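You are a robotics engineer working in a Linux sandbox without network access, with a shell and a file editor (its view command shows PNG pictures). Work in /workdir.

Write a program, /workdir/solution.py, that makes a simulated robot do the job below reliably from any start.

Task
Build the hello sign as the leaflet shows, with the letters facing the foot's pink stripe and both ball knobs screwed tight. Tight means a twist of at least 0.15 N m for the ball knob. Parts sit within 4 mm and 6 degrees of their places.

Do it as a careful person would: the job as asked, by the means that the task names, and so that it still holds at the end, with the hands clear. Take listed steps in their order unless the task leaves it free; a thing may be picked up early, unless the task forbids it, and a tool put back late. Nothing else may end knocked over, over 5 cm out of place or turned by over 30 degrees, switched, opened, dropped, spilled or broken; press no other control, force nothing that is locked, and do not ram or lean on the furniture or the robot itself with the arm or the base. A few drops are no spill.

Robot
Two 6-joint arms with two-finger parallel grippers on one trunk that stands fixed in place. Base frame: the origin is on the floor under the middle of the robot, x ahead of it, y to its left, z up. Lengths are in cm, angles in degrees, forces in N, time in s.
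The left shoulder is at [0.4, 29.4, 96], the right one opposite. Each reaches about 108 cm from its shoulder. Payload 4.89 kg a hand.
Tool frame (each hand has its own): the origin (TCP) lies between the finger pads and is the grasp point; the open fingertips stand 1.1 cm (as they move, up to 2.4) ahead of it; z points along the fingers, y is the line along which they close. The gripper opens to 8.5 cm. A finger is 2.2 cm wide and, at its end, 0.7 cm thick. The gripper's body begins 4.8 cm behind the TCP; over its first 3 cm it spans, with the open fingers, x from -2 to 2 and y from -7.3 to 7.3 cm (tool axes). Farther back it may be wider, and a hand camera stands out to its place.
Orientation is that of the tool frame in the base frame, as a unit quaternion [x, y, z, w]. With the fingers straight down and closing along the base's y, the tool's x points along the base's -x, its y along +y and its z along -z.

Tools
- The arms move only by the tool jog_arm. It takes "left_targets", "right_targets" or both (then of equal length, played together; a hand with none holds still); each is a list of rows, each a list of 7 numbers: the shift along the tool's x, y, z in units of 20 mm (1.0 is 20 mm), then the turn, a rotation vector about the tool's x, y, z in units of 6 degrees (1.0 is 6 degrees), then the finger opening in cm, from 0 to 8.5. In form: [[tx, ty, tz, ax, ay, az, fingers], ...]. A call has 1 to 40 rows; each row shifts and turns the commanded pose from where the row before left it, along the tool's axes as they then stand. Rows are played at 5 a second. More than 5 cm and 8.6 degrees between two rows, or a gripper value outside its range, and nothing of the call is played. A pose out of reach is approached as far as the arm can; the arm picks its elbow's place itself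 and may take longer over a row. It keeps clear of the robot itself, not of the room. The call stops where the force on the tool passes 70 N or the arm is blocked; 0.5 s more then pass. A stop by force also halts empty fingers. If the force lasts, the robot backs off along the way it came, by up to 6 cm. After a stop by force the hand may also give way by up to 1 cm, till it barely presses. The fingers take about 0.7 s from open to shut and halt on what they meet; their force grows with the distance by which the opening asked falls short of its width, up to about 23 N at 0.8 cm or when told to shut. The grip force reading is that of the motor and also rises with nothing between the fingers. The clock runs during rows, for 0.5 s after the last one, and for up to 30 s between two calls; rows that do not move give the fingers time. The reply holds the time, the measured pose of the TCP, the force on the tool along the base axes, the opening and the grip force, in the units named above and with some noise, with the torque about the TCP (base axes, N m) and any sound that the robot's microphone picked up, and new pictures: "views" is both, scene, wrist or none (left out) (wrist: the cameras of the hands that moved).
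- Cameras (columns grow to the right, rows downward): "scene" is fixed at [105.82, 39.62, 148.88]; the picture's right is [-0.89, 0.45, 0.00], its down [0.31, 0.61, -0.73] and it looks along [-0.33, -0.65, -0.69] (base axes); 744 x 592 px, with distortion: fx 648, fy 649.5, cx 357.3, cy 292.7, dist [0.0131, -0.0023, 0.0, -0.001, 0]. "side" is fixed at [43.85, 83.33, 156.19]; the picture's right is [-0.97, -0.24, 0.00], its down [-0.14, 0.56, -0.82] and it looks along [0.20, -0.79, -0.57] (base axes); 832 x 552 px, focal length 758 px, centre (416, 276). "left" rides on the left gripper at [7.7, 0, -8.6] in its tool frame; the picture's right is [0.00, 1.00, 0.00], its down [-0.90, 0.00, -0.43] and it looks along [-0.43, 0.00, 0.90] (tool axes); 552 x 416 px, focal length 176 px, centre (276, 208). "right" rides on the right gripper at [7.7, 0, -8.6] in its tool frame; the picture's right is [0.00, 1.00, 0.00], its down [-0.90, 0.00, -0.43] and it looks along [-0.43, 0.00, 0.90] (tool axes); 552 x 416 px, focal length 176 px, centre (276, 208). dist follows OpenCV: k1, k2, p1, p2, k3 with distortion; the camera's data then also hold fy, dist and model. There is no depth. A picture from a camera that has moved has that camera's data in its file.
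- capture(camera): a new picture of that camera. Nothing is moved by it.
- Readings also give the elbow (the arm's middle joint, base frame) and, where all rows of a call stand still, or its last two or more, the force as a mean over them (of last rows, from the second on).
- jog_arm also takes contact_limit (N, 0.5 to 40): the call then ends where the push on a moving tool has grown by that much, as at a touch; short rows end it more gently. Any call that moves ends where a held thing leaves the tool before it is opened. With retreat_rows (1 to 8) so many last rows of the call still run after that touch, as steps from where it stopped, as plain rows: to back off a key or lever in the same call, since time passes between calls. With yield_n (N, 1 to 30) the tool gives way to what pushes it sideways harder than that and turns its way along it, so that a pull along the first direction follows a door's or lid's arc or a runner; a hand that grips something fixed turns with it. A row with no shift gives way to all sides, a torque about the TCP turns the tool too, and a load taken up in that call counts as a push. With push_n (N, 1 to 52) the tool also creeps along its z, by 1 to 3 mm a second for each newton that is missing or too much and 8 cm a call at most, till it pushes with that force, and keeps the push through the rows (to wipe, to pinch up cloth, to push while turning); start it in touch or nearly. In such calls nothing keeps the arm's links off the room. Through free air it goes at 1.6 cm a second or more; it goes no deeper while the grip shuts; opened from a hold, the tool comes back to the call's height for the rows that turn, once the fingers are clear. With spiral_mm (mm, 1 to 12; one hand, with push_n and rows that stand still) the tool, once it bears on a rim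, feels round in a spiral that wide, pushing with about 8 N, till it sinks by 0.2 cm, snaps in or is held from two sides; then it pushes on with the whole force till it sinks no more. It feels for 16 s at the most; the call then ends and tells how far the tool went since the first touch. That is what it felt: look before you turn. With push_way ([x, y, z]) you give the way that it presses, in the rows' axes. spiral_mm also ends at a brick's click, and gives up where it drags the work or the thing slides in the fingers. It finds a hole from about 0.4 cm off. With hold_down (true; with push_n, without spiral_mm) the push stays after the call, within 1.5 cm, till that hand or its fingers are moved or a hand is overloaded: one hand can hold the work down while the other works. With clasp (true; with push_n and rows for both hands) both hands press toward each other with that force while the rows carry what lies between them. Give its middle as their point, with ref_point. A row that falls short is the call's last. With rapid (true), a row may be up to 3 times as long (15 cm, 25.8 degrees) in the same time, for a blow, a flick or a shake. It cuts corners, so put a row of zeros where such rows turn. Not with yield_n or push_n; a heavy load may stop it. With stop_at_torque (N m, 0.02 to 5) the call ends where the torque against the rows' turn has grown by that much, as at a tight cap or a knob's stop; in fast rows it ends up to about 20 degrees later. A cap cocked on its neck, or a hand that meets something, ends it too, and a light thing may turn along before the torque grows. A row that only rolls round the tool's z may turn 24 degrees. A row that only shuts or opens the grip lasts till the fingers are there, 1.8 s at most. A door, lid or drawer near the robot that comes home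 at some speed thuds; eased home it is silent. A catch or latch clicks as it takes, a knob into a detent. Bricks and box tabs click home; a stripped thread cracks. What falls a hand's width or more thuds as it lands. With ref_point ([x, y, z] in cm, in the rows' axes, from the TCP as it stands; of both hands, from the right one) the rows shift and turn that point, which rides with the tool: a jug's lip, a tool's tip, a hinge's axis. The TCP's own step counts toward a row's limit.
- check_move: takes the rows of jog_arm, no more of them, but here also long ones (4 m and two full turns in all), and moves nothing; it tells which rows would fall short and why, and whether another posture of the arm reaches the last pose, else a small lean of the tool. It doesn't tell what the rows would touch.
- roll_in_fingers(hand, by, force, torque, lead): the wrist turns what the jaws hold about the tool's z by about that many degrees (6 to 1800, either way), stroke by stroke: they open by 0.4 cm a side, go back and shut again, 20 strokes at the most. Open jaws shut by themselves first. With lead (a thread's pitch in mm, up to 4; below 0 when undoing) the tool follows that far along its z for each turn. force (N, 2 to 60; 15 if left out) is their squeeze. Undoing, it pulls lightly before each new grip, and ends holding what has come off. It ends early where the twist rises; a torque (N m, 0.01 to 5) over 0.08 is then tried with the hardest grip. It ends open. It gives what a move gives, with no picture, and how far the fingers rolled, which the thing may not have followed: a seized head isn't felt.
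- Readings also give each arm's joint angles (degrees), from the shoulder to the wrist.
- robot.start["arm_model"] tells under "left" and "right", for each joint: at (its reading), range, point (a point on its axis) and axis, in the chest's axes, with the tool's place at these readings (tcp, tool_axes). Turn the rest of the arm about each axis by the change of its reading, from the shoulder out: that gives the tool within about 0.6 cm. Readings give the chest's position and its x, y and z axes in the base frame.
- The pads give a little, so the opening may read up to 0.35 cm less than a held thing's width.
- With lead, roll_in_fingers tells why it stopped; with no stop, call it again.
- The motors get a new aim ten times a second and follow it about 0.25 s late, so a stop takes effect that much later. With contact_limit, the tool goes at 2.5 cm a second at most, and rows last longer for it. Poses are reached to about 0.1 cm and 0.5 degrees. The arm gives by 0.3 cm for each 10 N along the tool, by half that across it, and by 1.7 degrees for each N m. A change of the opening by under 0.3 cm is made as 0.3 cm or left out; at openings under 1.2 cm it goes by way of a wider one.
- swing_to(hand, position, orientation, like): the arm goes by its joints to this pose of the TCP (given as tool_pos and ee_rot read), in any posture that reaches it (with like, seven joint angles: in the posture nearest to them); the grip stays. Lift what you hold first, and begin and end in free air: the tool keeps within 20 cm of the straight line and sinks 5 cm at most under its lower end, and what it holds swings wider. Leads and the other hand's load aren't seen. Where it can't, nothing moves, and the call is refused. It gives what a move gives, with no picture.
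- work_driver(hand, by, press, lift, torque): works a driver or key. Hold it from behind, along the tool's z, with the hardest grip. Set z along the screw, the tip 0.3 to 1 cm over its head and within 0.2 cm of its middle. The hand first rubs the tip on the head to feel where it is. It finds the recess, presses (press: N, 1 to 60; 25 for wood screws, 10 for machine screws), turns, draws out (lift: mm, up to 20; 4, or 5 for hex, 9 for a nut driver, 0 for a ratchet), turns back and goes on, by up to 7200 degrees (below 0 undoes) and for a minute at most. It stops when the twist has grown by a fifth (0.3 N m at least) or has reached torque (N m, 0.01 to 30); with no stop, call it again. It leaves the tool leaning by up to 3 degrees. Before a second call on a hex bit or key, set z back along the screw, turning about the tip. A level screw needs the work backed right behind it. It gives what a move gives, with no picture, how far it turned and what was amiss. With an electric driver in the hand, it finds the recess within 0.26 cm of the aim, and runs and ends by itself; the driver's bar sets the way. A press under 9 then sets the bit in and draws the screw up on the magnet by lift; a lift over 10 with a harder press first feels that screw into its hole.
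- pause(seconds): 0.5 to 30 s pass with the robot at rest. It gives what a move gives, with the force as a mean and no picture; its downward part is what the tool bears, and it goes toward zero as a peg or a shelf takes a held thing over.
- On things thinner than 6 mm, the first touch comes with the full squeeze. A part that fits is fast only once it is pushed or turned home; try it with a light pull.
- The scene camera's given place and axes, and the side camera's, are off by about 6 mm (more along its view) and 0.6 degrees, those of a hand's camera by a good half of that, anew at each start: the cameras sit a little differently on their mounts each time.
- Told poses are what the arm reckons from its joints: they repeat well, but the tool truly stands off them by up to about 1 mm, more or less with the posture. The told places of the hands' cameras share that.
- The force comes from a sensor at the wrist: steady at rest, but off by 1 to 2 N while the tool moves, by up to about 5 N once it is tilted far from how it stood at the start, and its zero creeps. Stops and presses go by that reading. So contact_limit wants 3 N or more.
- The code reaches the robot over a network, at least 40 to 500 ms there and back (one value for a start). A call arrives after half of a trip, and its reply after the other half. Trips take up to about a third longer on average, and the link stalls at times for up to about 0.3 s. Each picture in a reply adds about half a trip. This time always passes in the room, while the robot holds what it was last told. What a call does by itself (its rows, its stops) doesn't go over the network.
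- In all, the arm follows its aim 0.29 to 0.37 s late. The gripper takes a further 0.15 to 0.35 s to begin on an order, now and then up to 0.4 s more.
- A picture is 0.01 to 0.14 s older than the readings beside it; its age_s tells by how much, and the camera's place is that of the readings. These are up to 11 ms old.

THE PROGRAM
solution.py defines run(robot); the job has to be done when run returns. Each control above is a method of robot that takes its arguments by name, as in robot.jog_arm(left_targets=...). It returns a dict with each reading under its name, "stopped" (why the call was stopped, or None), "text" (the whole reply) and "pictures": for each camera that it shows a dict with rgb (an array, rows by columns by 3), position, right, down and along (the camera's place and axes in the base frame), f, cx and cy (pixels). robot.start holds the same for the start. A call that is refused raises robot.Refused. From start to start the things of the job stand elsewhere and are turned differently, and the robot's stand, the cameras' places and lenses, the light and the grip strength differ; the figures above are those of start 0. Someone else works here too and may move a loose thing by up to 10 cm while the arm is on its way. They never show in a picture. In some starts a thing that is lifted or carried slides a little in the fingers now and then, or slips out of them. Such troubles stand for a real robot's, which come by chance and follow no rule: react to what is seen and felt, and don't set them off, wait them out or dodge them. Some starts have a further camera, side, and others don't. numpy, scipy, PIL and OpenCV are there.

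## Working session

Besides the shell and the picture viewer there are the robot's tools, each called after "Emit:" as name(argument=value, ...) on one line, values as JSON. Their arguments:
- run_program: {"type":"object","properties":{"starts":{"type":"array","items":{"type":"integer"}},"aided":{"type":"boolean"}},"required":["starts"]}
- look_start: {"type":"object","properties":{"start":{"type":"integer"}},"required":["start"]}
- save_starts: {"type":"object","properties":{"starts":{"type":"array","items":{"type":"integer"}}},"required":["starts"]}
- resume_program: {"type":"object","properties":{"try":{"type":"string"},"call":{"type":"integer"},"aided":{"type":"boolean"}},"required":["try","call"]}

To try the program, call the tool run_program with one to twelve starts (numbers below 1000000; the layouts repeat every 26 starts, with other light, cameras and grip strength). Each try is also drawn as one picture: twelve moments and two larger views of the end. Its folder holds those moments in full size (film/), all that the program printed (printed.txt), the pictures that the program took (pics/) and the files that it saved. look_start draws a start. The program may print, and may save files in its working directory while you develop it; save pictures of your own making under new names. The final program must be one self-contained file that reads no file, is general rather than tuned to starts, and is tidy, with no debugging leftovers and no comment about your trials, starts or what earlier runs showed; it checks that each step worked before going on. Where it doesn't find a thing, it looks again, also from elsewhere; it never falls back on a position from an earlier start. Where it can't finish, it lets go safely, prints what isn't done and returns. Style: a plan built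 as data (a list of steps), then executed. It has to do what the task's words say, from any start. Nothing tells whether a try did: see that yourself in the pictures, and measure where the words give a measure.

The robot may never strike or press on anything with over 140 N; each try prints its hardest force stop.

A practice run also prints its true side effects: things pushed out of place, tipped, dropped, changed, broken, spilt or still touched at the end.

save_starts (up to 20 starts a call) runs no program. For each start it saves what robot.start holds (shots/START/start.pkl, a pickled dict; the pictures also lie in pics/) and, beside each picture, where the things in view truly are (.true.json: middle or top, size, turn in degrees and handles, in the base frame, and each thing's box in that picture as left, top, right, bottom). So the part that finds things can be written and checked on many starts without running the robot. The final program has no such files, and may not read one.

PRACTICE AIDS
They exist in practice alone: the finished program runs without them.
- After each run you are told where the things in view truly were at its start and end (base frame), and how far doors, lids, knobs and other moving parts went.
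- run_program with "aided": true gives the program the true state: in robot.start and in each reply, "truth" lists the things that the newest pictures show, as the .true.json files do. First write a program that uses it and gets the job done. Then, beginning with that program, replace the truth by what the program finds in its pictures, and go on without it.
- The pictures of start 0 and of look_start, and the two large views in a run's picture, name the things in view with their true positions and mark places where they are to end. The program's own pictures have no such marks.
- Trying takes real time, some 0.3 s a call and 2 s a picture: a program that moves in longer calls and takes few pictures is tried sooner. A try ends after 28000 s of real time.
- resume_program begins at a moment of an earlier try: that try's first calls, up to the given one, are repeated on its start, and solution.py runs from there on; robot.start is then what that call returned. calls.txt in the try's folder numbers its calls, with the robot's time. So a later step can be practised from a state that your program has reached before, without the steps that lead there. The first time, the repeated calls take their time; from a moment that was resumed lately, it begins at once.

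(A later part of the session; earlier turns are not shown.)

```bash
cd /workdir && python3 lg.py 41_14 75 225 | cut -c1-200 | grep -v '^CALL.*capture' | grep -E 'CARRY|FIND|PRINT|REFIT|DOUBT|TOUCH|gap' | head -70; cat dev/x_log.py
```

```text
REFIT 75 check_bench post True like 120 0.79 moved 0.05 0.1 | [0.03 0.18 -0. ] yaw -0 tilt 90/90 -> [0.01 0.14 -0. ] yaw -1 tilt 90/90
CARRY 75 post table cost 55.9 g 21 2.0 slants 28 75 wider 0.5 to [73.56 -8.19 74. ]
PRINT 80 INDUCED post from [96. -5. 93.]
PRINT 83 lay out the parts that the sign would cut off: induced.
FIND 91 post 2 lead 1 like 98 0.86 [95.17 -3.54 76. ] [-0. 0.19 -0. ] yaw -40 tilt 90/86
FIND 93 post 3 lead 1 like 128 0.88 [95.2 -3.33 76.2 ] [-1.43 -1.25 0.2 ] yaw 39 tilt 90/86
FIND 95 post 4 lead 2 like 167 0.90 [95.22 -3.36 76.2 ] [-1.4 -1.29 0.2 ] yaw 39 tilt 90/86
FIND 98 post 5 lead 1 like 272 0.82 [95.17 -3.39 76.2 ] [-1.45 -1.32 0.2 ] yaw 39 tilt 90/86
REFIT 103 check_bench post True like 157 0.81 moved 0.09 0.2 | [-1.45 -1.32 0.2 ] yaw 39 tilt 90/86 -> [-1.36 -1.28 0.2 ] yaw 39 tilt 90/86
CARRY 103 post table cost 48.7 g 81 2.0 slants 30 60 wider 0.0 to [81.56 -8.18 74. ]
PRINT 107 lay out the parts that the sign would cut off: the post is not in the fingers as it should be.
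FIND 113 post 2 lead 4 like 185 0.88 [94.99 -3.31 76.2 ] [-0.05 0.28 0.2 ] yaw 36 tilt 90/86
FIND 116 post 3 lead 1 like 251 0.82 [95.05 -3.23 76.2 ] [0.02 0.36 0.2 ] yaw 36 tilt 90/86
FIND 119 post 4 lead 1 like 323 0.82 [95.08 -3.22 76.2 ] [0.04 0.37 0.2 ] yaw 36 tilt 90/86
FIND 122 post 5 lead 3 like 366 0.81 [94.96 -3.36 76.2 ] [-0.08 0.23 0.2 ] yaw 36 tilt 90/86
DOUBT 127 ['knob']
REFIT 127 check_bench knob False like 52 0.08 moved 0.00 0.0 | [1.6 -2.21 -0.02] yaw -69 tilt 75/75 -> [1.6 -2.21 -0.02] yaw -69 tilt 75/75
FIND 131 knob 3 lead 16 like 87 0.95 [84.54 -22.13 75.35] [-0.01 0.15 -0.02] yaw -101 tilt 75/75
REFIT 136 check_bench knob True like 29 0.86 moved 0.04 0.6 | [-0.01 0.15 -0.02] yaw -101 tilt 75/75 -> [0.01 0.12 -0.02] yaw -101 tilt 75/75
CARRY 136 knob table cost 30.0 g 59 3.3 slants 14 10 wider 0.0 to [75.56 -8.19 75.35]
143 line<lower<set_down 4 {cl: 3.5} 454.8 [75.55, -7.66, 77.12] [-0.7, 0.2, 0.8] 3.47 stopped in row 4 TOUCH
FIND 149 knob 2 lead 6 like 41 0.97 [76.45 -8.17 75.35] [0.01 -0.01 -0.02] yaw -94 tilt 75/75
FIND 152 knob 3 lead 22 like 86 0.99 [76.44 -8.12 75.35] [-0. 0.04 -0.02] yaw -95 tilt 75/75
REFIT 157 check_bench rail True like 159 0.96 moved 0.05 0.1 | [0.04 0.13 -0. ] yaw 0 tilt 0/0 -> [-0. 0.11 -0. ] yaw 0 tilt 0/0
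CARRY 157 rail table cost 16.3 g 32 2.6 slants 15 15 wider 0.0 to [81.52 19.82 74.6 ]
164 line<lower<set_down 4 {cl: 3.5} 528.8 [81.35, 19.62, 76.77] [0.3, -1.4, -0.3] 2.61 stopped in row 4 TOUCH
REFIT 171 check_bench post True like 155 0.78 moved 0.20 0.6 | [-0.08 0.23 0.2 ] yaw 36 tilt 90/86 -> [-0. 0.22 0.2 ] yaw 37 tilt 90/86
CARRY 171 post table cost 20.5 g 18 2.0 slants 15 15 wider 0.0 to [91.58 -26.17 75.2 ]
PRINT 175 lay out the parts that the sign would cut off: the post is not in the fingers as it should be.
FIND 181 post 2 lead 2 like 152 0.90 [95.01 -3.14 76.2 ] [0. 0.32 0.2 ] yaw 35 tilt 90/86
FIND 184 post 3 lead 1 like 221 0.84 [95.04 -3.12 76.2 ] [0.04 0.34 0.2 ] yaw 35 tilt 90/86
FIND 187 post 4 lead 1 like 244 0.85 [95. -3.17 76.2 ] [-1.6 -1.23 0.2 ] yaw -145 tilt 90/86
FIND 190 post 5 lead 0 like 320 0.81 [95.5 -2.88 76. ] [-1.09 -0.95 -0. ] yaw -44 tilt 90/86
REFIT 195 check_bench post True like 168 0.89 moved 0.24 1.7 | [-1.09 -0.95 -0. ] yaw -44 tilt 90/86 -> [-1.01 -1.03 -0. ] yaw -43 tilt 90/86
CARRY 195 post table cost 48.4 g 222 2.4 slants 30 60 wider 0.0 to [89.59 -36.17 74. ]
202 line<lower<set_down 6 {cl: 3.5} 631.1 [88.0, -35.2, 95.17] [-2.9, -3.0, 1.2] 2.42 stopped in row 3 TOUCH
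FIND 208 post 2 lead 2 like 157 0.76 [100.32 -42.98 76. ] [0.96 -0.48 -1.4 ] yaw 62 tilt 90/90
FIND 210 post 3 lead 0 like 241 0.80 [99.21 -42.23 77.62] [0.77 -1.73 0.21] yaw -154 tilt 90/90
FIND 212 post 4 lead 1 like 309 0.82 [99.19 -42.21 77.62] [0.76 -1.7 0.21] yaw -154 tilt 90/90
FIND 215 post 5 lead 1 like 401 0.82 [99.17 -42.17 77.62] [0.74 -1.66 0.21] yaw -154 tilt 90/90
REFIT 220 check_bench H True like 86 0.56 moved 0.61 0.6 | [-0.24 -1.56 -0.2 ] yaw 175 tilt 90/90 -> [0.36 -1.49 -0.2 ] yaw 175 tilt 90/90
CARRY 220 H table cost 30.0 g 95 7.4 slants 30 30 wider 0.0 to [97.56 -12.16 74.75]
PRINT 224 lay out the parts that the sign would cut off: the H is not in the fingers as it should be.
PRINT 224 lay out the parts that the sign would cut off: 9.1 is not a number from 0 to 8.5.
PRINT 224 lay out the parts that the sign would cut off: 9.1 is not a number from 0 to 8.5.
PRINT 224 Not done: lay out the parts that the sign would cut off; plug in the right post; plug in the left post; slide in the O; slide in the L; slide in the L; slide in the E; slide in the
PRINT 225 FINAL post 33.16/1/90, post 27.42/179/90, O 10.04/5/0, L 12.07/5/0, L 14.81/5/0, E 17.94/5/0, H 21.29/5/0, rail 43.07/33/0, knob 26.09/0/75, knob 26.87/0/75, heart 41.75/80/0, yellow 17.71/0


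# ---------------------------------------------------------------- dev only
import pickle, time, traceback, types
np.set_printoptions(precision=2,suppress=True,linewidth=200)
NAMES={'foot':'sign foot','post':'grooved post','rail':'top rail','knob':'ball knob','heart':'heart topper','tulip block':'tulip block','tile holder':'tile holder'}
D=types.SimpleNamespace(truth=[],n=0,b=None,f=open('log.txt','w'),caps=open('caps.pkl','wb'),t=0)
def log(*a):print(*a,file=D.f,flush=True)
def who(k=3,n=5):return '<'.join(f.name for f in traceback.extract_stack()[-k:-k-n:-1] if not f.name.startswith(('<','w_')))
def terr(th):
    k=th.kind;n=NAMES.get(k.name,'letter tile' if 'letter' in k.name else 'wooden tulip' if 'tulip' in k.name else None)
    c=[t for t in D.truth if t['name']==n]
    if not c or th.pose is None:return ''
    cs=k.boxes.corners();mid=carry(th.pose,[(cs.min(0)+cs.max(0))/2 if k is not KNOB else (0,0,-.275)])[0]
    t=min(c,key=lambda t:np.linalg.norm(t['centre']-mid));tilt=np.degrees(np.arccos(np.clip(th.pose[2,2],-1,1)))
    return f"err {mid-t['centre']} yaw {(heading(th.pose[:3,0])-t['yaw']+180)%360-180:.0f} tilt {tilt:.0f}/{t['tilt']}"
class Logged:
    def __init__(s,robot):s._r=robot;s.start=robot.start;s.Refused=robot.Refused
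    def __getattr__(s,name):
        def w_call(**kw):
            r=getattr(s._r,name)(**kw);D.n+=1;D.t=r.get('t',D.t)
            h='left' if 'left_targets' in kw else 'right' if 'right_targets' in kw else D.b.arm.side
            if name=='capture':
                if 'truth' in r:D.truth=list({(t['name'],tuple(t['centre'])):t for t in (D.truth if D.last=='capture' else [])+r['truth']}.values())
                D.pic=r['pictures'][kw['camera']];log(' ',D.n,'capture',kw['camera'],who(3,4))
            else:log(' ',D.n,name,who(5),len(kw.get(h+'_targets',[])),{k:v for k,v in kw.items() if 'targets' not in k and k!='views'} or '',D.t,r.get(h+'_tool_pos'),r.get(h+'_contact_force'),r.get(h+'_finger_gap'),r.get('stopped') or '',*[l for l in r['text'].split('\n') if 'sound' in l or (name=='roll_in_fingers' and 'roll' in l)])
            D.last=name;D.text=r['text']
            return r
        return w_call
def wrap(cls,name):
    def deco(f):
        old=getattr(cls,name);setattr(cls,name,lambda *a,**k:f(old,*a,**k))
    return deco
@wrap(Builder,'__init__')
def w_init(old,b,*a):D.b=b;D.last='';old(b,*a)
@wrap(Eyes,'capture')
def w_cap(old,e,name=None):
    v=old(e,name);m=e.mover
    pickle.dump(dict(n=D.n,cam=name or e.arm.side,pic=D.pic,boxes=(v.robot_boxes.frames,v.robot_boxes.halves),error=v.camera.error,hue=v.table_hue,table=e.bench.table.pose,
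        things=[(t.kind.name,t.pose,t.seated) for t in e.bench.things],truth=D.truth,tool=e.arm.tool,gap=e.arm.gap,joints=e.arm.joints,held=m.part and (e.bench.things.index(m.part),m.hold),who=who(3,4)),D.caps);D.caps.flush()
    return v
_find=find
def find(kind,views,table,blinds,*a,**k):
    t,lead=_find(kind,views,table,blinds,*a,**k)
    log('FIND',D.n,kind.name,len(views),'lead %.0f'%lead,*(['like %.0f %.2f'%likeness(t,views,blinds),t.middle,terr(t)] if t else ['NONE']))
    return t,lead
@wrap(Eyes,'refit')
def w_refit(old,e,t,views,spread,*a):
    p=t.pose;before=terr(t);r=old(e,t,views,spread,*a)
    log('REFIT',D.n,who(3,2),t.kind.name,r,'like %.0f %.2f'%likeness(t,views,e.bench.blinds(t)),'moved %.2f %.1f'%apart(p,t.pose),'|',before,'->',terr(t));return r
@wrap(Eyes,'glance')
def w_glance(old,e):
    r=old(e);u=[t.kind.name for t in e.bench.things if not t.sure and t.kind is not LEAFLET]
    if u:log('DOUBT',D.n,u)
    return r
@wrap(Eyes,'survey')
def w_survey(old,e):
    old(e);log('TABLE',e.bench.table.pose[:3,3],heading(e.bench.table.pose[:3,0]),[c.error*[1,1,1,57,57,57] for c in e.cameras.values()])
@wrap(Builder,'carry')
def w_carry(old,b,part,m,src):
    g=part.kind.grasps;sl=lambda P:round(np.degrees(np.arccos(min(1,-(P@g.tools[m.grasp])[2,2]))))
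    log('CARRY',D.n,part.kind.name,'last' if m.last else 'host' if m.stance.host else 'table','cost %.1f'%m.cost,'g',m.grasp,g.widths[m.grasp],'slants',sl(m.source),sl(m.target),'wider',m.wider,'to',m.target[:3,3]);old(b,part,m,src)
@wrap(Builder,'do')
def w_do(old,b,step):
    log('STEP',D.n,step.title,'t',D.t,'cpu %.0f'%time.process_time());old(b,step)
    log('DONE',D.n,*[l for l in D.text.split('\n') if 'hardest' in l])
    pickle.dump(dict(table=b.bench.table.pose,things=[(t.kind.name,t.pose,t.sure,t.seated) for t in b.bench.things],errors={k:c.error for k,c in b.eyes.cameras.items()},idle=(b.bench.idle_arm.frames,b.bench.idle_arm.halves),
        todo=[(s.title,b.bench.things.index(b.part_for[s]) if s in b.part_for else None) for s in b.todo[1:]],side=b.arm.side),open(f'state{D.n}.pkl','wb'))
_print=print
def print(*a,**k):
    _print(*a,**k)
    if 'file' not in k:log('PRINT',D.n,*a)
def final(r):
    r.capture(camera='scene');T=D.truth;f=[t for t in T if t['name']=='sign foot']
    if not f:return
    F=D.b.foot.pose;F=pose((*f[0]['centre'][:2],74))@turn(Z,heading(F[:3,0]));out=[]
    for s in make_plan():
        if s.kind:
            m=re.match(r'err \[(.*)\] yaw (\S+) tilt \S+/(\S+)',terr(Thing(s.kind,F@s.seat)))
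            if not m:out.append(s.kind.name+' ?');continue
            e=np.linalg.norm([float(x) for x in m[1].split()]);y=0 if len(s.kind.alike)>2 else (int(m[2])+90)%180-90 if s.kind in(RAIL,HEART,TILE_O,TILE_H) else int(m[2])
            out.append('%s %.2f/%d/%s'%(s.kind.name.replace('letter ','').replace(' tulip',''),e,abs(y),m[3]))
    log('PRINT',D.n,'FINAL',', '.join(out))
import re
_run=run
def run(robot):
    pickle.dump(dict(robot.start),open('start.pkl','wb'))
    r=Logged(robot);_run(r);final(r);log('END',D.n,D.t,'cpu %.0f'%time.process_time())
```

View /workdir/runs/041_start14/film.png

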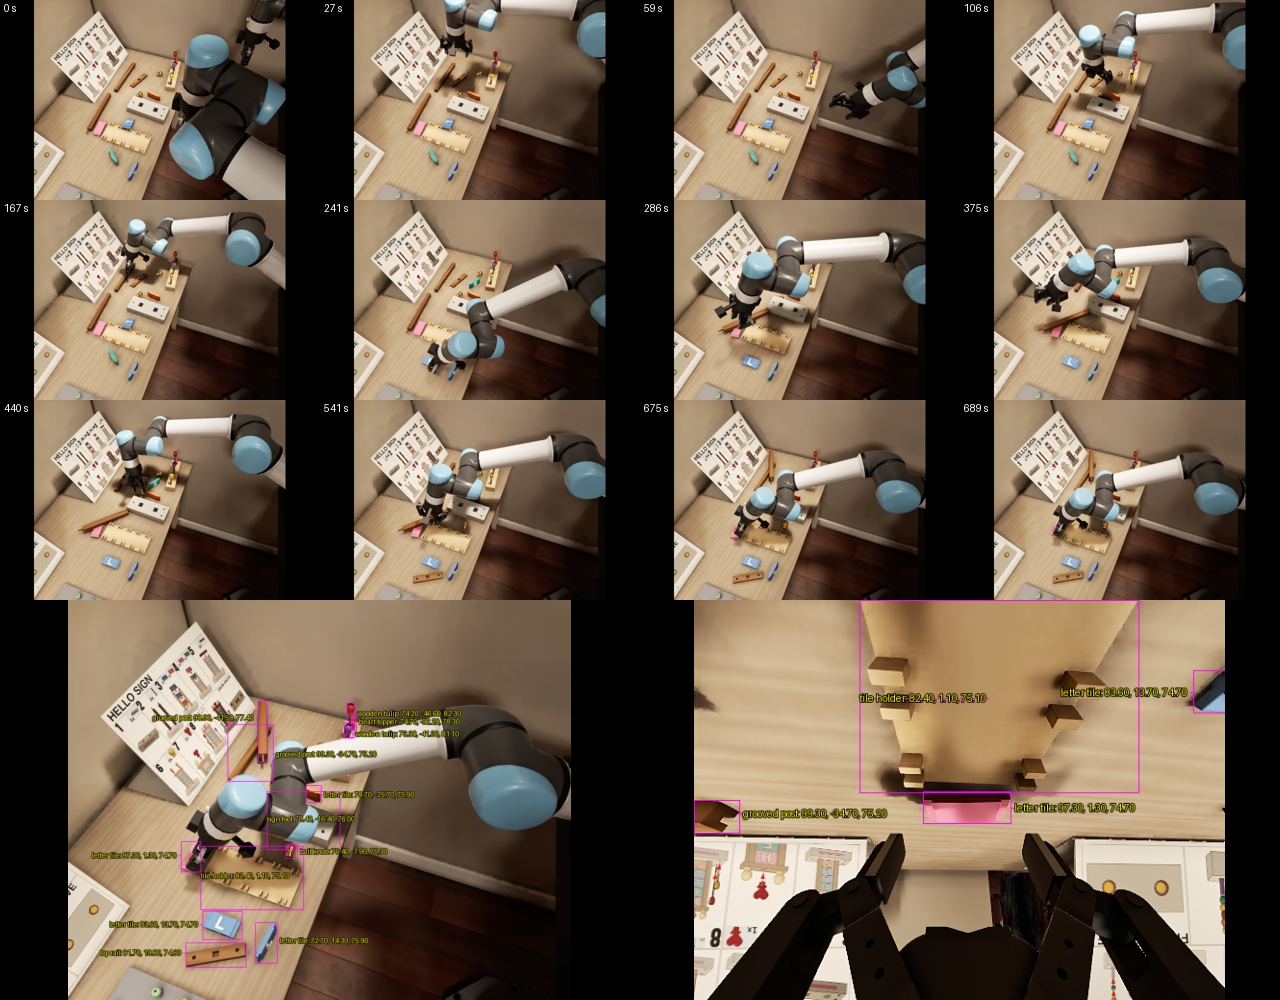

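```bash
cd /workdir && python3 lg.py 41_14 103 108 | cut -c1-200; python3 lg.py 41_14 171 176 | cut -c1-200;  python3 lg.py 41_14 195 205 | cut -c1-200; python3 lg.py 41_14 220 225 | cut -c1-200 | head -8; python3 lg.py 41_22 | cut -c1-330;  python3 lg.py 41_8 | cut -c1-330
```

```text
== ns/041_start14
103 capture scene capture<glance
REFIT 103 check_bench post True like 157 0.81 moved 0.09 0.2 | [-1.45 -1.32 0.2 ] yaw 39 tilt 90/86 -> [-1.36 -1.28 0.2 ] yaw 39 tilt 90/86
CARRY 103 post table cost 48.7 g 81 2.0 slants 30 60 wider 0.0 to [81.56 -8.18 74. ]
104 line<take<carry 3 {cl: 8} 335.1 [90.99, -8.29, 77.94] [0.8, -2.6, -2.4] 3.2
105 stay<grip<take 3 337.2 [90.99, -8.3, 77.95] [0.8, -2.3, -2.8] 2.46
106 stay<grip<release 3 339.5 [90.99, -8.3, 77.95] [0.8, -2.1, -2.7] 3.67
107 line<release<take 3 340.9 [89.53, -9.99, 81.81] [0.5, -2.3, -2.8] 3.67
PRINT 107 lay out the parts that the sign would cut off: the post is not in the fingers as it should be.
108 stay<grip<free_hand 3 342.8 [89.53, -9.97, 81.83] [0.7, -2.1, -2.3] 4.29
== ns/041_start14
171 capture scene capture<glance
REFIT 171 check_bench post True like 155 0.78 moved 0.20 0.6 | [-0.08 0.23 0.2 ] yaw 36 tilt 90/86 -> [-0. 0.22 0.2 ] yaw 37 tilt 90/86
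CARRY 171 post table cost 20.5 g 18 2.0 slants 15 15 wider 0.0 to [91.58 -26.17 75.2 ]
172 line<take<carry 3 {cl: 8} 547.7 [91.16, -7.56, 77.77] [0.8, -0.7, -1.4] 3.16
173 stay<grip<take 3 549.5 [91.13, -7.47, 77.82] [0.3, -1.5, -1.2] 2.42
174 stay<grip<release 3 551.4 [91.13, -7.47, 77.82] [0.5, -1.2, -1.2] 3.59
175 line<release<take 3 553.0 [90.33, -8.37, 82.1] [0.7, -1.0, -1.9] 3.59
PRINT 175 lay out the parts that the sign would cut off: the post is not in the fingers as it should be.
176 stay<grip<free_hand 3 554.9 [90.32, -8.37, 82.15] [1.3, -0.9, -2.0] 4.21
== ns/041_start14
195 capture scene capture<glance
REFIT 195 check_bench post True like 168 0.89 moved 0.24 1.7 | [-1.09 -0.95 -0. ] yaw -44 tilt 90/86 -> [-1.01 -1.03 -0. ] yaw -43 tilt 90/86
CARRY 195 post table cost 48.4 g 222 2.4 slants 30 60 wider 0.0 to [89.59 -36.17 74. ]
196 line<take<carry 3 {cl: 8} 617.5 [89.69, -9.06, 77.91] [1.1, -3.1, -2.1] 3.59
197 stay<grip<take 3 619.6 [89.69, -9.06, 77.89] [1.3, -3.7, -2.1] 2.42
198 line<lift<carry 2 620.9 [89.63, -9.07, 80.36] [1.0, -2.7, -3.3] 2.42
199 follow<go<travel 7 623.3 [91.89, -11.96, 93.13] [-0.2, -3.3, -3.5] 2.42
200 follow<go<travel 20 628.1 [90.29, -37.45, 99.8] [-3.6, -1.3, 1.4] 2.42
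201 follow<go<travel 4 629.8 [87.95, -35.23, 95.16] [-2.6, -4.1, 10.8] 2.42
202 line<lower<set_down 6 {cl: 3.5} 631.1 [88.0, -35.2, 95.17] [-2.9, -3.0, 1.2] 2.42 stopped in row 3 TOUCH
203 stay<grip<release 3 633.0 [88.04, -35.22, 95.08] [-3.3, -1.3, 1.5] 3.59
204 line<release<set_down 3 634.6 [84.64, -33.28, 97.4] [-4.2, -1.5, 1.0] 3.59
205 follow<go 5 636.6 [82.94, -31.79, 103.75] [-3.1, -2.0, 0.0] 3.59
== ns/041_start14
220 capture scene capture<glance
REFIT 220 check_bench H True like 86 0.56 moved 0.61 0.6 | [-0.24 -1.56 -0.2 ] yaw 175 tilt 90/90 -> [0.36 -1.49 -0.2 ] yaw 175 tilt 90/90
CARRY 220 H table cost 30.0 g 95 7.4 slants 30 30 wider 0.0 to [97.56 -12.16 74.75]
221 line<take<carry 3 {cl: 8} 678.1 [97.11, 1.06, 76.22] [-1.6, -1.8, 3.3] 8.5
222 stay<grip<take 3 681.0 [97.1, 1.19, 76.76] [-2.1, -0.7, 11.2] 6.51
223 stay<grip<release 3 683.5 [97.15, 1.14, 76.7] [0.0, -2.6, -1.0] 8.5
224 line<release<take 3 685.0 [94.83, 0.85, 79.87] [0.1, -1.9, -1.0] 8.5
== ns/041_start22
PRINT 39 INDUCED post from [62. 66. 80.]
PRINT 42 plug in the right post: induced.
PRINT 211 INDUCED E from [53. 32. 80.]
PRINT 214 slide in the E: induced.
PRINT 290 INDUCED H from [61. 41. 101.]
PRINT 293 slide in the H: induced.
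PRINT 383 INDUCED knob from [82. 54. 91.]
PRINT 386 screw on the right knob: induced.
PRINT 469 screw on the right knob: induced retighten.
PRINT 515 INDUCED knob from [53. 71. 85.]
PRINT 518 screw on the left knob: induced.
PRINT 630 INDUCED yellow tulip from [59. 48. 94.]
PRINT 633 plug in the yellow tulip: induced.
FIND 643 yellow tulip 3 lead 34 like 107 0.66 [61.39 42.76 75.2 ] [2.95 -1.12 -4.49] yaw 19 tilt 84/170
FIND 656 yellow tulip 2 lead 9 like 73 0.46 [63.34 39.65 75.2 ] [-3.59 6.98 -0.09] yaw 62 tilt 84/84
FIND 659 yellow tulip 3 lead 24 like 139 0.52 [63.32 39.65 75.2 ] [-3.52 7.02 -0.09] yaw 61 tilt 84/84
FIND 672 yellow tulip 2 lead 10 like 115 0.43 [62.26 38.69 75.2 ] [-3.17 7.2 -0.09] yaw 85 tilt 84/84
PRINT 726 INDUCED red tulip from [59. 50. 115.]
PRINT 729 plug in the red tulip: induced.
FIND 736 red tulip 2 lead 26 like 84 0.66 [53.03 56.4 87.72] [-8.6 0.6 6.71] yaw 49 tilt 17/86
FIND 738 red tulip 3 lead 17 like 84 0.54 [69.8 55.33 75.2 ] [12.77 0.52 -0.01] yaw 94 tilt 86/86
FIND 740 red tulip 4 lead 28 like 149 0.53 [69.71 55.31 75.2 ] [12.68 0.49 -0.01] yaw 94 tilt 86/86
REFIT 745 check_bench red tulip True like 51 0.63 moved 0.30 1.2 -> [12.77 0.37 -0.01] yaw 93 tilt 86/86
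PRINT 749 plug in the red tulip: the red tulip is not in the fingers as it should be.
FIND 754 red tulip 2 lead 37 like 47 0.71 [69.84 55.21 75.2 ] [12.83 -0.22 -0.01] yaw -91 tilt 86/86
DOUBT 759 ['red tulip']
REFIT 759 check_bench red tulip False like 52 0.04 moved 0.00 0.0 -> [12.83 -0.22 -0.01] yaw -91 tilt 86/86
FIND 762 red tulip 3 lead -3 like 108 0.32 [69.75 55.31 75.2 ] [12.73 -0.27 -0.01] yaw -92 tilt 86/86
FIND 766 red tulip 4 lead 0 like 180 0.35 [69.76 55.26 75.2 ] [12.72 -0.67 -0.01] yaw -96 tilt 86/86
FIND 769 red tulip 5 lead 10 like 226 0.39 [69.43 55.21 75.2 ] [12.1 1.88 -0.01] yaw 108 tilt 86/86
FIND 772 red tulip 6 lead 17 like 301 0.40 [69.43 55.19 75.2 ] [12.21 1.52 -0.01] yaw 105 tilt 86/86
REFIT 777 check_bench red tulip True like 71 0.63 moved 0.59 2.1 -> [12.55 1.38 -0.01] yaw 102 tilt 86/86
FIND 791 red tulip 2 lead 17 like 72 0.58 [39.71 47.92 87.5 ] [-7.33 -1.76 7.56] yaw 84 tilt 45/91
FIND 794 red tulip 3 lead 30 like 107 0.62 [40.15 47.56 87.14] [-8.03 0.32 7.83] yaw 91 tilt 52/91
REFIT 799 check_bench red tulip True like 142 0.48 moved 0.02 0.1 -> [-8.03 0.33 7.83] yaw 91 tilt 52/91
PRINT 803 plug in the red tulip: the red tulip is not in the fingers as it should be.
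REFIT 817 check_bench red tulip True like 83 0.87 moved 0.40 1.4 -> [0.32 -0.08 -0.51] yaw -94 tilt 86/91
PRINT 856 FINAL post 0.06/1/0, post 0.09/0/0, O 0.04/0/0, L 0.04/1/0, L 0.04/1/0, E 0.04/1/0, H 0.04/1/0, rail 0.14/1/0, knob 0.06/0/0, knob 0.11/0/0, heart 0.11/0/0, yellow 0.17/0/0, red 0.19/0/1, purple 0.09/0/1
35:post 57:post^ 82:post 102:post~ 116:post 138:O 163:L 186:L 207:E 234:E~ 249:E~ 263:E 285:H 307:H~ 322:H 343:rail~ 357:rail 378:knob~ 402:knob~ 423:knob~ 448:knob 486:knob~ 511:knob~ 534:knob~ 557:knob 582:heart~ 602:heart 624:yellow 680:yellow~ 699:yellow 721:red 745:red 777:red~ 799:red 817:red 839:purple
END 856 2281.0 cpu 175
== uns/041_start8
PRINT 63 INDUCED L from [93. -9. 83.]
PRINT 66 lay out the parts that the sign would cut off: induced.
PRINT 83 INDUCED post from [93. -3. 91.]
PRINT 86 lay out the parts that the sign would cut off: induced.
FIND 94 post 2 lead 1 like 125 0.90 [106.01 -5.44 75. ] [-0.25 -2.31 -0.2 ] yaw 72 tilt 90/90
PRINT 164 plug in the left post: the post does not go home.
PRINT 220 INDUCED post from [82. -17. 105.]
PRINT 223 plug in the right post: induced.
DOUBT 268 ['knob']
PRINT 397 INDUCED E from [70. 1. 82.]
PRINT 400 slide in the E: induced.
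PRINT 460 slide in the H: the hand cannot get at the H.
PRINT 460 slide in the H: the hand cannot get at the H.
PRINT 460 slide in the H: the hand cannot get at the H.
PRINT 460 slide in the H: the hand cannot get at the H.
PRINT 460 slide in the H: the hand cannot get at the H.
PRINT 460 slide in the H: the hand cannot get at the H.
PRINT 462 Not done: slide in the H; put on the top rail; screw on the left knob; screw on the right knob; plug in the heart; plug in the yellow tulip; plug in the red tulip; plug in the purp
PRINT 463 FINAL post 0.06/0/0, post 0.08/0/0, O 0.13/0/0, L 0.13/0/0, L 0.07/0/0, E 0.03/1/0, H 3.80/1/0, rail 48.38/15/0, knob 36.57/0/75, knob 36.17/0/75, heart 44.90/71/0, yellow 25.66/0/0, red 21.72/0/0, purple 25.46/0/0
42:foot 59:L~ 79:post~ 123:post~ 144:post^ 191:post 215:post^ 245:post 280:O 302:L~ 315:L~ 329:L 353:L~ 370:L 393:E~ 416:E~ 430:E~ 444:E
END 463 1124.6 cpu 124
```

```bash
cd /workdir && cat dev/f_see.py
```

```text
# ---------------------------------------------------------------- seeing

HUE_TABLE = np.array(list(HUES.values()), np.float32)
SHADE_TABLE = np.array(list(SHADES.values()), np.float32)
TINTS = np.array([turn(Z, direction)[:2, 0] * (least > 0) / (1.2 * least + 0.05) for direction, _, least, _ in HUES.values()]
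                 + [(0, 0)] * len(SHADES), np.float32)
BRIGHT = COLOURS.index("bright")
ON_TABLE = (2, 2, 1e-4, 1e-3, 1e-3, 15)       # how far a pose may be off: three shifts, three turns
ANY_WAY = (2, 2, 1, 8, 8, 15)
TOPS = (1.0, 3.2, 4.0)                        # of the holder, the block and the foot, on which a part may lie
PLAIN = 14.0                                  # by this much one way of lying has to lead all others


@dataclass(eq=False)
class Thing:
    kind: Kind
    pose: np.ndarray = None
    sure: bool = False      # it is plain how it lies
    seated: bool = False    # it has been built in

    @property
    def boxes(self):
        return self.kind.boxes.at(self.pose)

    @property
    def middle(self):
        return carry(self.pose, [self.kind.middle])[0]

    def room(self, others, enough=1.0):
        """How far it is from other boxes, up to `enough`."""
        return clearance(self.boxes.frames[None], self.boxes.halves, others, enough)[0]


@dataclass(eq=False)
class Camera:
    """How far a camera may be off its told pose, and how far it was found to be."""
    spread: tuple
    error: np.ndarray = field(default_factory=lambda: np.zeros(6))


def tone(rgb):
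    """Pixel values on a scale on which a change of light is a shift."""
    return np.log((rgb + 10) / (295 - rgb))


def hue(rgb):
    return -np.diff(tone(rgb), axis=-1)


class View:
    """A picture, its camera's geometry, and the robot's parts that stood in it."""

    def __init__(self, picture, camera, robot_boxes):
        self.camera = camera
        self.robot_boxes = robot_boxes.only(robot_boxes.distances(np.array(picture["position"])) > 0.5)
        self.rgb = cv2.GaussianBlur(picture["rgb"].astype(np.float32), (0, 0), 0.5)
        axes = np.stack([picture[name] for name in ("right", "down", "along")], 1)
        self.told = pose(picture["position"], Rotation.from_matrix(axes).as_matrix())
        self.focal = np.array([picture["f"], picture.get("fy", picture["f"])])
        self.centre = np.array([picture["cx"], picture["cy"]]) - 0.5
        self.distortion = picture.get("dist", np.zeros(5))
        self.table_hue = np.array([0.4, 0.46], np.float32)

    @property
    def frame(self):
        return twisted(self.told, self.camera.error)

    def project(self, points):
        """Pixel places and depths of points, and which of them fall into the picture."""
        local = carry(inverse(self.frame), points)
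        depth = local[..., 2]
        x, y = np.moveaxis(local[..., :2] / np.maximum(depth, 1e-3)[..., None], -1, 0)
        k1, k2, p1, p2, k3 = self.distortion
        r = x * x + y * y
        gain = 1 + r * (k1 + r * (k2 + r * k3))
        pixels = self.centre + self.focal * np.stack([x * gain + 2 * p1 * x * y + p2 * (r + 2 * x * x),
                                                      y * gain + 2 * p2 * x * y + p1 * (r + 2 * y * y)], -1)
        inside = (pixels > 3).all(-1) & (pixels < np.array(self.rgb.shape[1::-1]) - 4).all(-1) & (r < 6) & (depth > 2)
        return pixels, depth, inside

    def shows(self, points, blinds):
        """Which points are in the picture with neither the robot nor one of the blinds before them."""
        shown = self.project(points)[2]
        shown[shown] = ~Boxes.joined([self.robot_boxes, blinds]).hide(self.frame[:3, 3], points[shown])
        return shown

    def colours(self, pixels):
        """The picture's colours at a table of pixel places."""
        return cv2.remap(self.rgb, pixels.astype(np.float32), None, cv2.INTER_LINEAR, borderMode=cv2.BORDER_REPLICATE)

    def balance(self, points, blinds):
        """Takes the table's hue from points of its top."""
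        pixels = self.project(points[self.shows(points, blinds)])[0]
        if len(pixels) > 30:
            rgb = self.colours(pixels[None])[0]
            hues, usable = hue(rgb), (rgb[:, 0] > 45) & (rgb[:, 0] < 250)
            for width in (0.25, 0.12, 0.08, 0.08):
                weights = usable * np.exp(-((hues - self.table_hue) ** 2).sum(1) / (2 * width ** 2))
                self.table_hue = np.float32((weights @ hues + self.table_hue) / (weights.sum() + 1))

    def evidence(self, rgb, colours):
        """How much a table of pixels speaks for the colour given for each of its rows."""
        colours = np.broadcast_to(colours, rgb.shape[:1])[:, None]
        direction, spread, least, most = np.moveaxis(HUE_TABLE[np.minimum(colours, len(HUES) - 1)], -1, 0)
        a, b = np.moveaxis(hue(rgb) - self.table_hue, -1, 0)
        strength, off = np.hypot(a, b), (np.degrees(np.arctan2(b, a)) - direction + 180) % 360 - 180
        own = (np.clip(0.5 + (strength - least) / np.abs(least) * 1.4, 0, 1) * np.clip(0.5 + 2 * (1 - strength / most), 0, 1)
               * np.clip((rgb.max(-1) - 12) / 16, 0, 1) / (1 + np.square(np.square(off / spread))))
        channels = tone(np.dstack([rgb, rgb.min(-1)]))
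        return np.where(colours < len(HUES), own, (channels * SHADE_TABLE[np.maximum(colours - len(HUES), 0)]).sum(-1))


class Outline:
    """Samples along what a view should show of a thing's outlines."""

    def __init__(self, thing, view, blinds):
        look, frame = thing.kind.look, view.frame
        eye = carry(inverse(thing.pose), frame[None, :3, 3])[0]
        rim = look.outline(eye)
        rim = rim[view.shows(carry(thing.pose, look.points[rim]), blinds)]
        patches, rays = look.patches[rim], look.points[rim] - eye
        across = np.cross(rays, look.steps[rim])
        inward = np.einsum("ni,ni->n", look.middles[patches] - eye, unit(across))
        outward = unit(across) * -np.sign(inward)[:, None] @ thing.pose[:3, :3].T
        flat = outward @ frame[:3, :2]
        self.view, self.colours, self.patches = view, look.colours[patches], patches
        self.points = carry(thing.pose, look.points[rim])
        self.pixels, depths, _ = view.project(self.points)
        self.normals = unit(flat)
        self.gains = outward * (view.focal[0] / depths / np.linalg.norm(flat, axis=1))[:, None]
        lengths = np.linalg.norm(across, axis=1) * view.focal[0] / depths / np.linalg.norm(rays, axis=1)
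        self.halves = np.abs(inward) * np.linalg.norm(self.gains, axis=1)
        self.weights = np.minimum(lengths / 3, 1) * np.clip(self.halves - 0.6, 0, 1)

    def profiles(self, offsets, moved=0):
        """The colours across each sample, and two measures of its own colour there: an absolute and a relative one."""
        rgb = self.view.colours(self.pixels[:, None] + moved + offsets[..., None] * self.normals[:, None])
        absolute, tints = self.view.evidence(rgb, self.colours), TINTS[self.colours, None]
        return rgb, np.array([absolute, np.where(tints.any(-1), (hue(rgb) * tints).sum(-1), absolute)])

    def matches(self, moved=0):
        """How well each sample parts its patch's colour from another one, from -1 to 1."""
        if not len(self.points):
            return np.zeros(0)
        depths = np.clip(self.halves, 1, np.maximum(2, 0.25 * np.linalg.norm(self.gains, axis=1)))
        evidence = self.profiles(depths[:, None] * (-1, 1), moved)[1]
        return np.clip(evidence[..., 0] - evidence[..., 1], -1, 1).max(0)

    def edges(self, reach):
        """How far out from each sample its edge lies in the picture (pixels), and how plain that edge is."""
        stride = max(0.5, reach / 8)
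        offsets = stride * np.arange(-int(reach / stride) - 4, int(reach / stride) + 5)
        rgb, evidence = self.profiles(offsets)
        slope = np.linalg.norm(rgb[:, 2:] - rgb[:, :-2], axis=-1)
        spans = np.lib.stride_tricks.sliding_window_view(evidence, 3, -1).mean(-1)
        step = np.clip(spans[..., :-6] - spans[..., 6:], 0, 1).mean(0)
        before, slope, after, offsets = slope[:, 2:-4], slope[:, 3:-3], slope[:, 4:-2], offsets[4:-4]
        contrast = slope / (slope + 0.08 * rgb[:, 4:-4].mean(-1) + 4)
        plain = step * contrast * ((slope >= before) & (slope > after))
        best = np.arange(len(plain)), (plain / (1 + (offsets / reach) ** 2)).argmax(1)
        bend = np.maximum(2 * slope[best] - before[best] - after[best], 1e-6)
        return offsets[best[1]] + stride * np.clip((after[best] - before[best]) / bend / 2, -0.5, 0.5), plain[best]


def in_radians(spread):
    return np.r_[spread[:3], np.radians(spread[3:])]


def fit(things, views, blinds, spread, reaches=(6, 4, 2.5, 2), axes=None, cameras=()):
    """Moves things, and corrects cameras, till the outlines lie on the views' edges.

    `blinds` gives what may hide a thing. `spread` tells how far each may be off, along `axes` (a pose) if given, else
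    along the base's axes at its middle.
    """
    anchors = [pose(thing.middle) if axes is None else axes for thing in things]
    held = [inverse(anchor) @ thing.pose for anchor, thing in zip(anchors, things)]
    state = np.array([np.zeros(6)] * len(things) + [camera.error for camera in cameras])
    stiffness = np.concatenate([in_radians(spread)] * len(things) + [in_radians(c.spread) for c in cameras]) ** -2.0

    def moments(frame, outline):
        gains = outline.gains @ frame[:3, :3]
        return np.hstack([gains, np.cross(carry(inverse(frame), outline.points), gains)])

    for reach in reaches:
        rows, offsets, weights = [np.zeros((0, state.size))], [[]], [[]]
        for number, thing in enumerate(things):
            before = blinds(thing)
            for outline in (Outline(thing, view, before) for view in views):
                if len(outline.points):
                    slopes = np.zeros((len(outline.points), *state.shape))
                    slopes[:, number] = moments(anchors[number] @ pose(state[number, :3]), outline)
                    if outline.view.camera in cameras:
                        slopes[:, len(things) + cameras.index(outline.view.camera)] = -moments(outline.view.frame, outline)
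                    offset, plain = outline.edges(reach)
                    rows.append(slopes.reshape(len(slopes), -1))
                    offsets.append(offset)
                    weights.append(plain * outline.weights)
        rows, offsets, weights = map(np.concatenate, (rows, offsets, weights))
        step = np.zeros(state.size)
        for width in reach * np.array([1, 0.5, 0.3, 0.25]):
            trusted = rows.T * weights / (1 + ((offsets - rows @ step) / width) ** 2) ** 2
            step = np.linalg.solve(trusted @ rows + np.diag(stiffness), trusted @ offsets - stiffness * state.ravel())
        state += step.reshape(state.shape)
        for thing, anchor, hold, twist in zip(things, anchors, held, state):
            thing.pose = twisted(anchor, twist) @ hold
        for camera, error in zip(cameras, state[len(things):]):
            camera.error = error.copy()


def align(views, things, blinds):
    """Turns the camera of some views, by up to two degrees, so that they best bear out the things' outlines."""
    outlines = [Outline(thing, view, blinds(thing)) for thing in things for view in views]
    span = np.arange(-24.0, 25, 2)
    right, down = max(itertools.product(span, span),
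                      key=lambda moved: sum(outline.weights @ outline.matches(moved) for outline in outlines))
    views[0].camera.error = views[0].camera.error + np.r_[0, 0, 0, down, -right, 0] / views[0].focal[0]


def agreement(thing, views, blinds):
    """Per patch, how much of a thing's outlines the views should show, and how much of that they bear out."""
    totals = np.zeros((2, len(thing.kind.look.colours)))
    for view in views:
        outline = Outline(thing, view, blinds)
        np.add.at(totals[0], outline.patches, outline.weights)
        np.add.at(totals[1], outline.patches, outline.weights * outline.matches())
    return totals


# ---------------------------------------------------------------- finding things

def sample(views, points, colour, blinds):
    """For each view, the evidence for a colour at a table of points; NaN where it does not show them."""
    return np.array([np.where(view.shows(points, blinds), view.evidence(view.colours(view.project(points)[0]), colour),
                              np.nan) for view in views])


def rises(light, least, most):
    """Summed over the views, by how much each row of their samples is brighter just after it than just before."""
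    light = np.pad(light, ((0, 0), (2, 2), (0, 0)), constant_values=np.nan)
    rise = np.minimum(light[:, 3:-1], light[:, 4:]) - np.maximum(light[:, :-4], light[:, 1:-3])
    return np.nan_to_num(np.clip(rise, 0, most) - least).sum(0)


def find_table(views):
    """The table's near right corner. Its top is brighter than what lies beyond its front edge and its end."""
    span = np.arange(-130.0, 131)
    light = sample(views, grid(span, span, TABLE_TOP), BRIGHT, NOTHING).astype(np.float32)
    out, along = np.arange(25.0, 90), np.arange(-110.0, 110)
    lines = []
    for angle in range(-70, 71):
        cells = np.float32(carry(turn(Z, angle), grid(out, along))[..., 1::-1] - span[0])
        turned = np.array([cv2.remap(one, cells, None, cv2.INTER_NEAREST, borderValue=np.nan) for one in light])
        runs = np.cumsum(rises(turned, 0.5, 1.5)[:, ::-1], 1)
        gains = (runs - np.minimum.accumulate(runs, 1))[:, ::-1]
        row = gains.max(1).argmax()
        lines.append((gains.max(), angle, out[row], gains[row]))
    _, angle, front, gains = max(lines)
    edge = shift(z=TABLE_TOP) @ turn(Z, angle) @ shift(x=front)
    for view in views:
        view.balance(carry(edge, grid(np.arange(2.0, 36), along[gains.argmax()] + np.arange(5.0, 70))), NOTHING)
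    return Thing(TABLE, to_table_end(edge, along, views, 0.4 * gains))


def to_table_end(edge, ends, views, bonus=0.0):
    """Slides a pose along the table's front edge to where the table ends."""
    points = carry(edge, grid(np.arange(1.0, 45), ends).swapaxes(0, 1))
    rise = sum(rises(sample(views, points, colour, NOTHING), 0.03, 0.5) for colour in (BRIGHT, TABLE.look.colour))
    return edge @ shift(y=ends[(rise.sum(1) + bonus).argmax()])


def guesses(kind, views, table, blinds, area, count=3, cell=0.5):
    """Poses in which a kind of thing best covers its colour, as the views agree on it; the likeliest first."""
    xs, ys = np.arange(*area[:2], cell), np.arange(*area[2:], cell)
    span = cell * np.arange(-1, 1.001, 1 / int(np.abs(kind.boxes.corners()).max() / cell + 5))
    span *= len(span) // 2
    beside = np.max([top * (blinds.distances(carry(table, grid(xs, ys, top - 0.1))).min(-1) == 0) for top in TOPS], 0)
    beside = cv2.dilate(beside, np.ones((7, 7)))
    found = []
    for lie, floor in itertools.product(kind.lies, (0 * beside, beside)):
        middle = Thing(kind, lie).middle
        if floor.any() and (kind not in PARTS or kind.boxes.at(lie).corners()[:, 2].min() > 0.3):
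            continue
        evidence = sample(views, carry(table, grid(xs, ys, floor + middle[2])), kind.look.colour, blinds)
        level = np.float32(np.nansum(evidence, 0) / (np.isfinite(evidence).sum(0) + 0.7))
        turned = turn(Z, np.arange(0, 360 if kind in TULIPS else 180, 6))
        turned = turned @ shift(-middle[0], -middle[1]) @ lie
        scores = []
        for frame in turned:
            away = kind.boxes.at(frame).distances(grid(span, span, middle[2])).min(-1)
            inside, ring = away < 0.05, (away > 0.4) & (away < 1.4)
            kernel = np.float32(inside / inside.sum() - 0.7 * ring / ring.sum())
            scores.append(cv2.filter2D(level, -1, kernel, borderType=cv2.BORDER_CONSTANT))
        best, which = np.max(scores, 0) * (floor >= floor.any()), np.argmax(scores, 0)
        for _ in range(count):
            i, j = np.unravel_index(best.argmax(), best.shape)
            found.append((best[i, j], table @ shift(xs[i], ys[j], floor[i, j]) @ turned[which[i, j]]))
            best[np.hypot(xs[:, None] - xs[i], ys - ys[j]) < 3] = -1
    found.sort(key=lambda pair: -pair[0])
    return [frame for score, frame in found if score > max(0.55 * found[0][0], 0.08)]


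def merit(thing, views, blinds):
    expected, borne = agreement(thing, views, blinds).sum(1)
    return borne - 0.35 * expected


def likeness(thing, views, blinds):
    """How much of a thing's outlines the views should show, and which share of that they bear out."""
    expected, borne = agreement(thing, views, blinds).sum(1)
    return expected, borne / (expected + 1)


def find_leaflet(views, table):
    """The leaflet on its stand, at the back of the table's end."""
    tries = [Thing(LEAFLET, table @ shift(x, 27)) for x in (36, 39, 42, 45)]
    for leaflet in tries:
        fit([leaflet], views, lambda _: NOTHING, (5, 0.1, 0.002, 0.02, 0.02, 8), (16, 10, 6, 4))
        ys = np.arange(-36.0, 36.1, 0.5)
        board = np.insert(grid(ys, np.arange(0.5, 20))[..., :2], 0, 0, -1)
        white = sample(views, carry(leaflet.pose @ BOARD, board), LEAFLET.look.colour, NOTHING)
        white = np.nansum(white, (0, 2)) / (np.isfinite(white).sum((0, 2)) + 1)
        window = np.r_[[-1] * 4, [1] * 4, [0.05] * 77, [1] * 4, [-1] * 4]
        leaflet.pose = leaflet.pose @ shift(y=ys[np.convolve(white, window, "valid").argmax() + len(window) // 2])
        fit([leaflet], views, lambda _: NOTHING, ON_TABLE, (8, 5, 3))
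    return max(tries, key=lambda leaflet: merit(leaflet, views, NOTHING))


def sharpest(views, thing, blinds, count=6):
    """The views that show most of a thing."""
    return sorted(views, key=lambda view: -Outline(thing, view, blinds).weights.sum())[:count]


def differ(kind, a, b):
    return min(apart(a @ like, b)[1] for like in kind.alike) > 45


def ways(thing, views, blinds):
    """The thing in each turn that has the same outline, with its merit; the likeliest first."""
    twins = [Thing(thing.kind, thing.pose @ twin) for twin in thing.kind.twins]
    on_its_head = [thing.kind in TILES and twin.pose[2, 2] < -0.5 for twin in twins]
    merits = [merit(twin, views, blinds) - 1.5 * PLAIN * odd for twin, odd in zip(twins, on_its_head)]
    return sorted(zip(merits, twins), key=lambda pair: -pair[0])


def overlaps(thing, others):
    """Whether much of a thing would be inside of others."""
    body = thing.boxes.only([0])
    return (others.distances(body.grown(-0.4 * body.halves).corners()).min(1, initial=1) < 0.05).mean() > 0.2


def leanings(kind, frame):
    """A pose, and that pose tipped and turned to each side."""
    middle = pose(Thing(kind, frame).middle) @ turn(Z, heading(frame[:3, np.abs(frame[2, :3]).argmin()]))
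    tips = [shift(z=0.3) @ turn(axis, angle) for axis in (X, Y, Z) for angle in (-24, 24)]
    return [frame, *(middle @ tips @ inverse(middle) @ frame)]


def place_among(kind, frames, views, blinds):
    """The ways in which a thing may lie near one of several poses, with their merits; the likeliest first."""
    def fitted(frame, spread, reaches):
        thing = Thing(kind, frame)
        fit([thing], views, lambda _: blinds, spread, reaches)
        return ways(thing, views, blinds)

    level = [way for frame in frames for way in fitted(fitted(frame, ON_TABLE, (8, 5, 3))[0][1].pose, ON_TABLE, (3, 2))]
    level.sort(key=lambda pair: -pair[0])
    if kind not in PARTS:
        return level
    best, thing = level[0]
    expected, share = likeness(thing, views, blinds)
    starts = [thing.pose, *(leaning for frame in frames[:4] if share < 0.55 for leaning in leanings(kind, frame))]
    leaning = max((fitted(start, ANY_WAY, (8, 5, 4)) for start in starts), key=lambda ranked: ranked[0][0])
    leaning = fitted(leaning[0][1].pose, ANY_WAY, (5, 3, 2))
    corners = leaning[0][1].boxes.only([0]).corners()
    sunk = corners[:, 2].min() < TABLE_TOP - 0.4 or blinds.grown(-0.4).distances(corners).min() == 0
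    return leaning if leaning[0][0] > best + 0.25 * abs(best) + 0.12 * expected and not sunk else level


def find(kind, views, table, blinds, hints=(), area=(-3, 60, -3, 90)):
    """The thing of a kind that the views bear out best, or None; and by how much its turn leads any other."""
    frames, found = [*hints, *guesses(kind, views, table, blinds, area)], []
    while frames:
        spot = Thing(kind, frames[0])
        here = [np.linalg.norm((Thing(kind, frame).middle - spot.middle)[:2]) < 2.5 for frame in frames]
        ranked = place_among(kind, list(itertools.compress(frames, here)), sharpest(views, spot, blinds), blinds)
        frames = [frame for frame, taken in zip(frames, here) if not taken]
        best, thing = ranked[0]
        lead = best - max((score for score, other in ranked if differ(kind, thing.pose, other.pose)), default=0)
        found.append((0 if overlaps(thing, blinds) else likeness(thing, views, blinds)[1], thing, lead))
        if found[-1][0] > 0.7:
            break
    share, thing, lead = max(found, key=lambda entry: entry[0], default=(0, None, 0))
    return (thing, lead * (share > 0.45 or kind in TULIPS)) if share > 0.25 else (None, 0)
```

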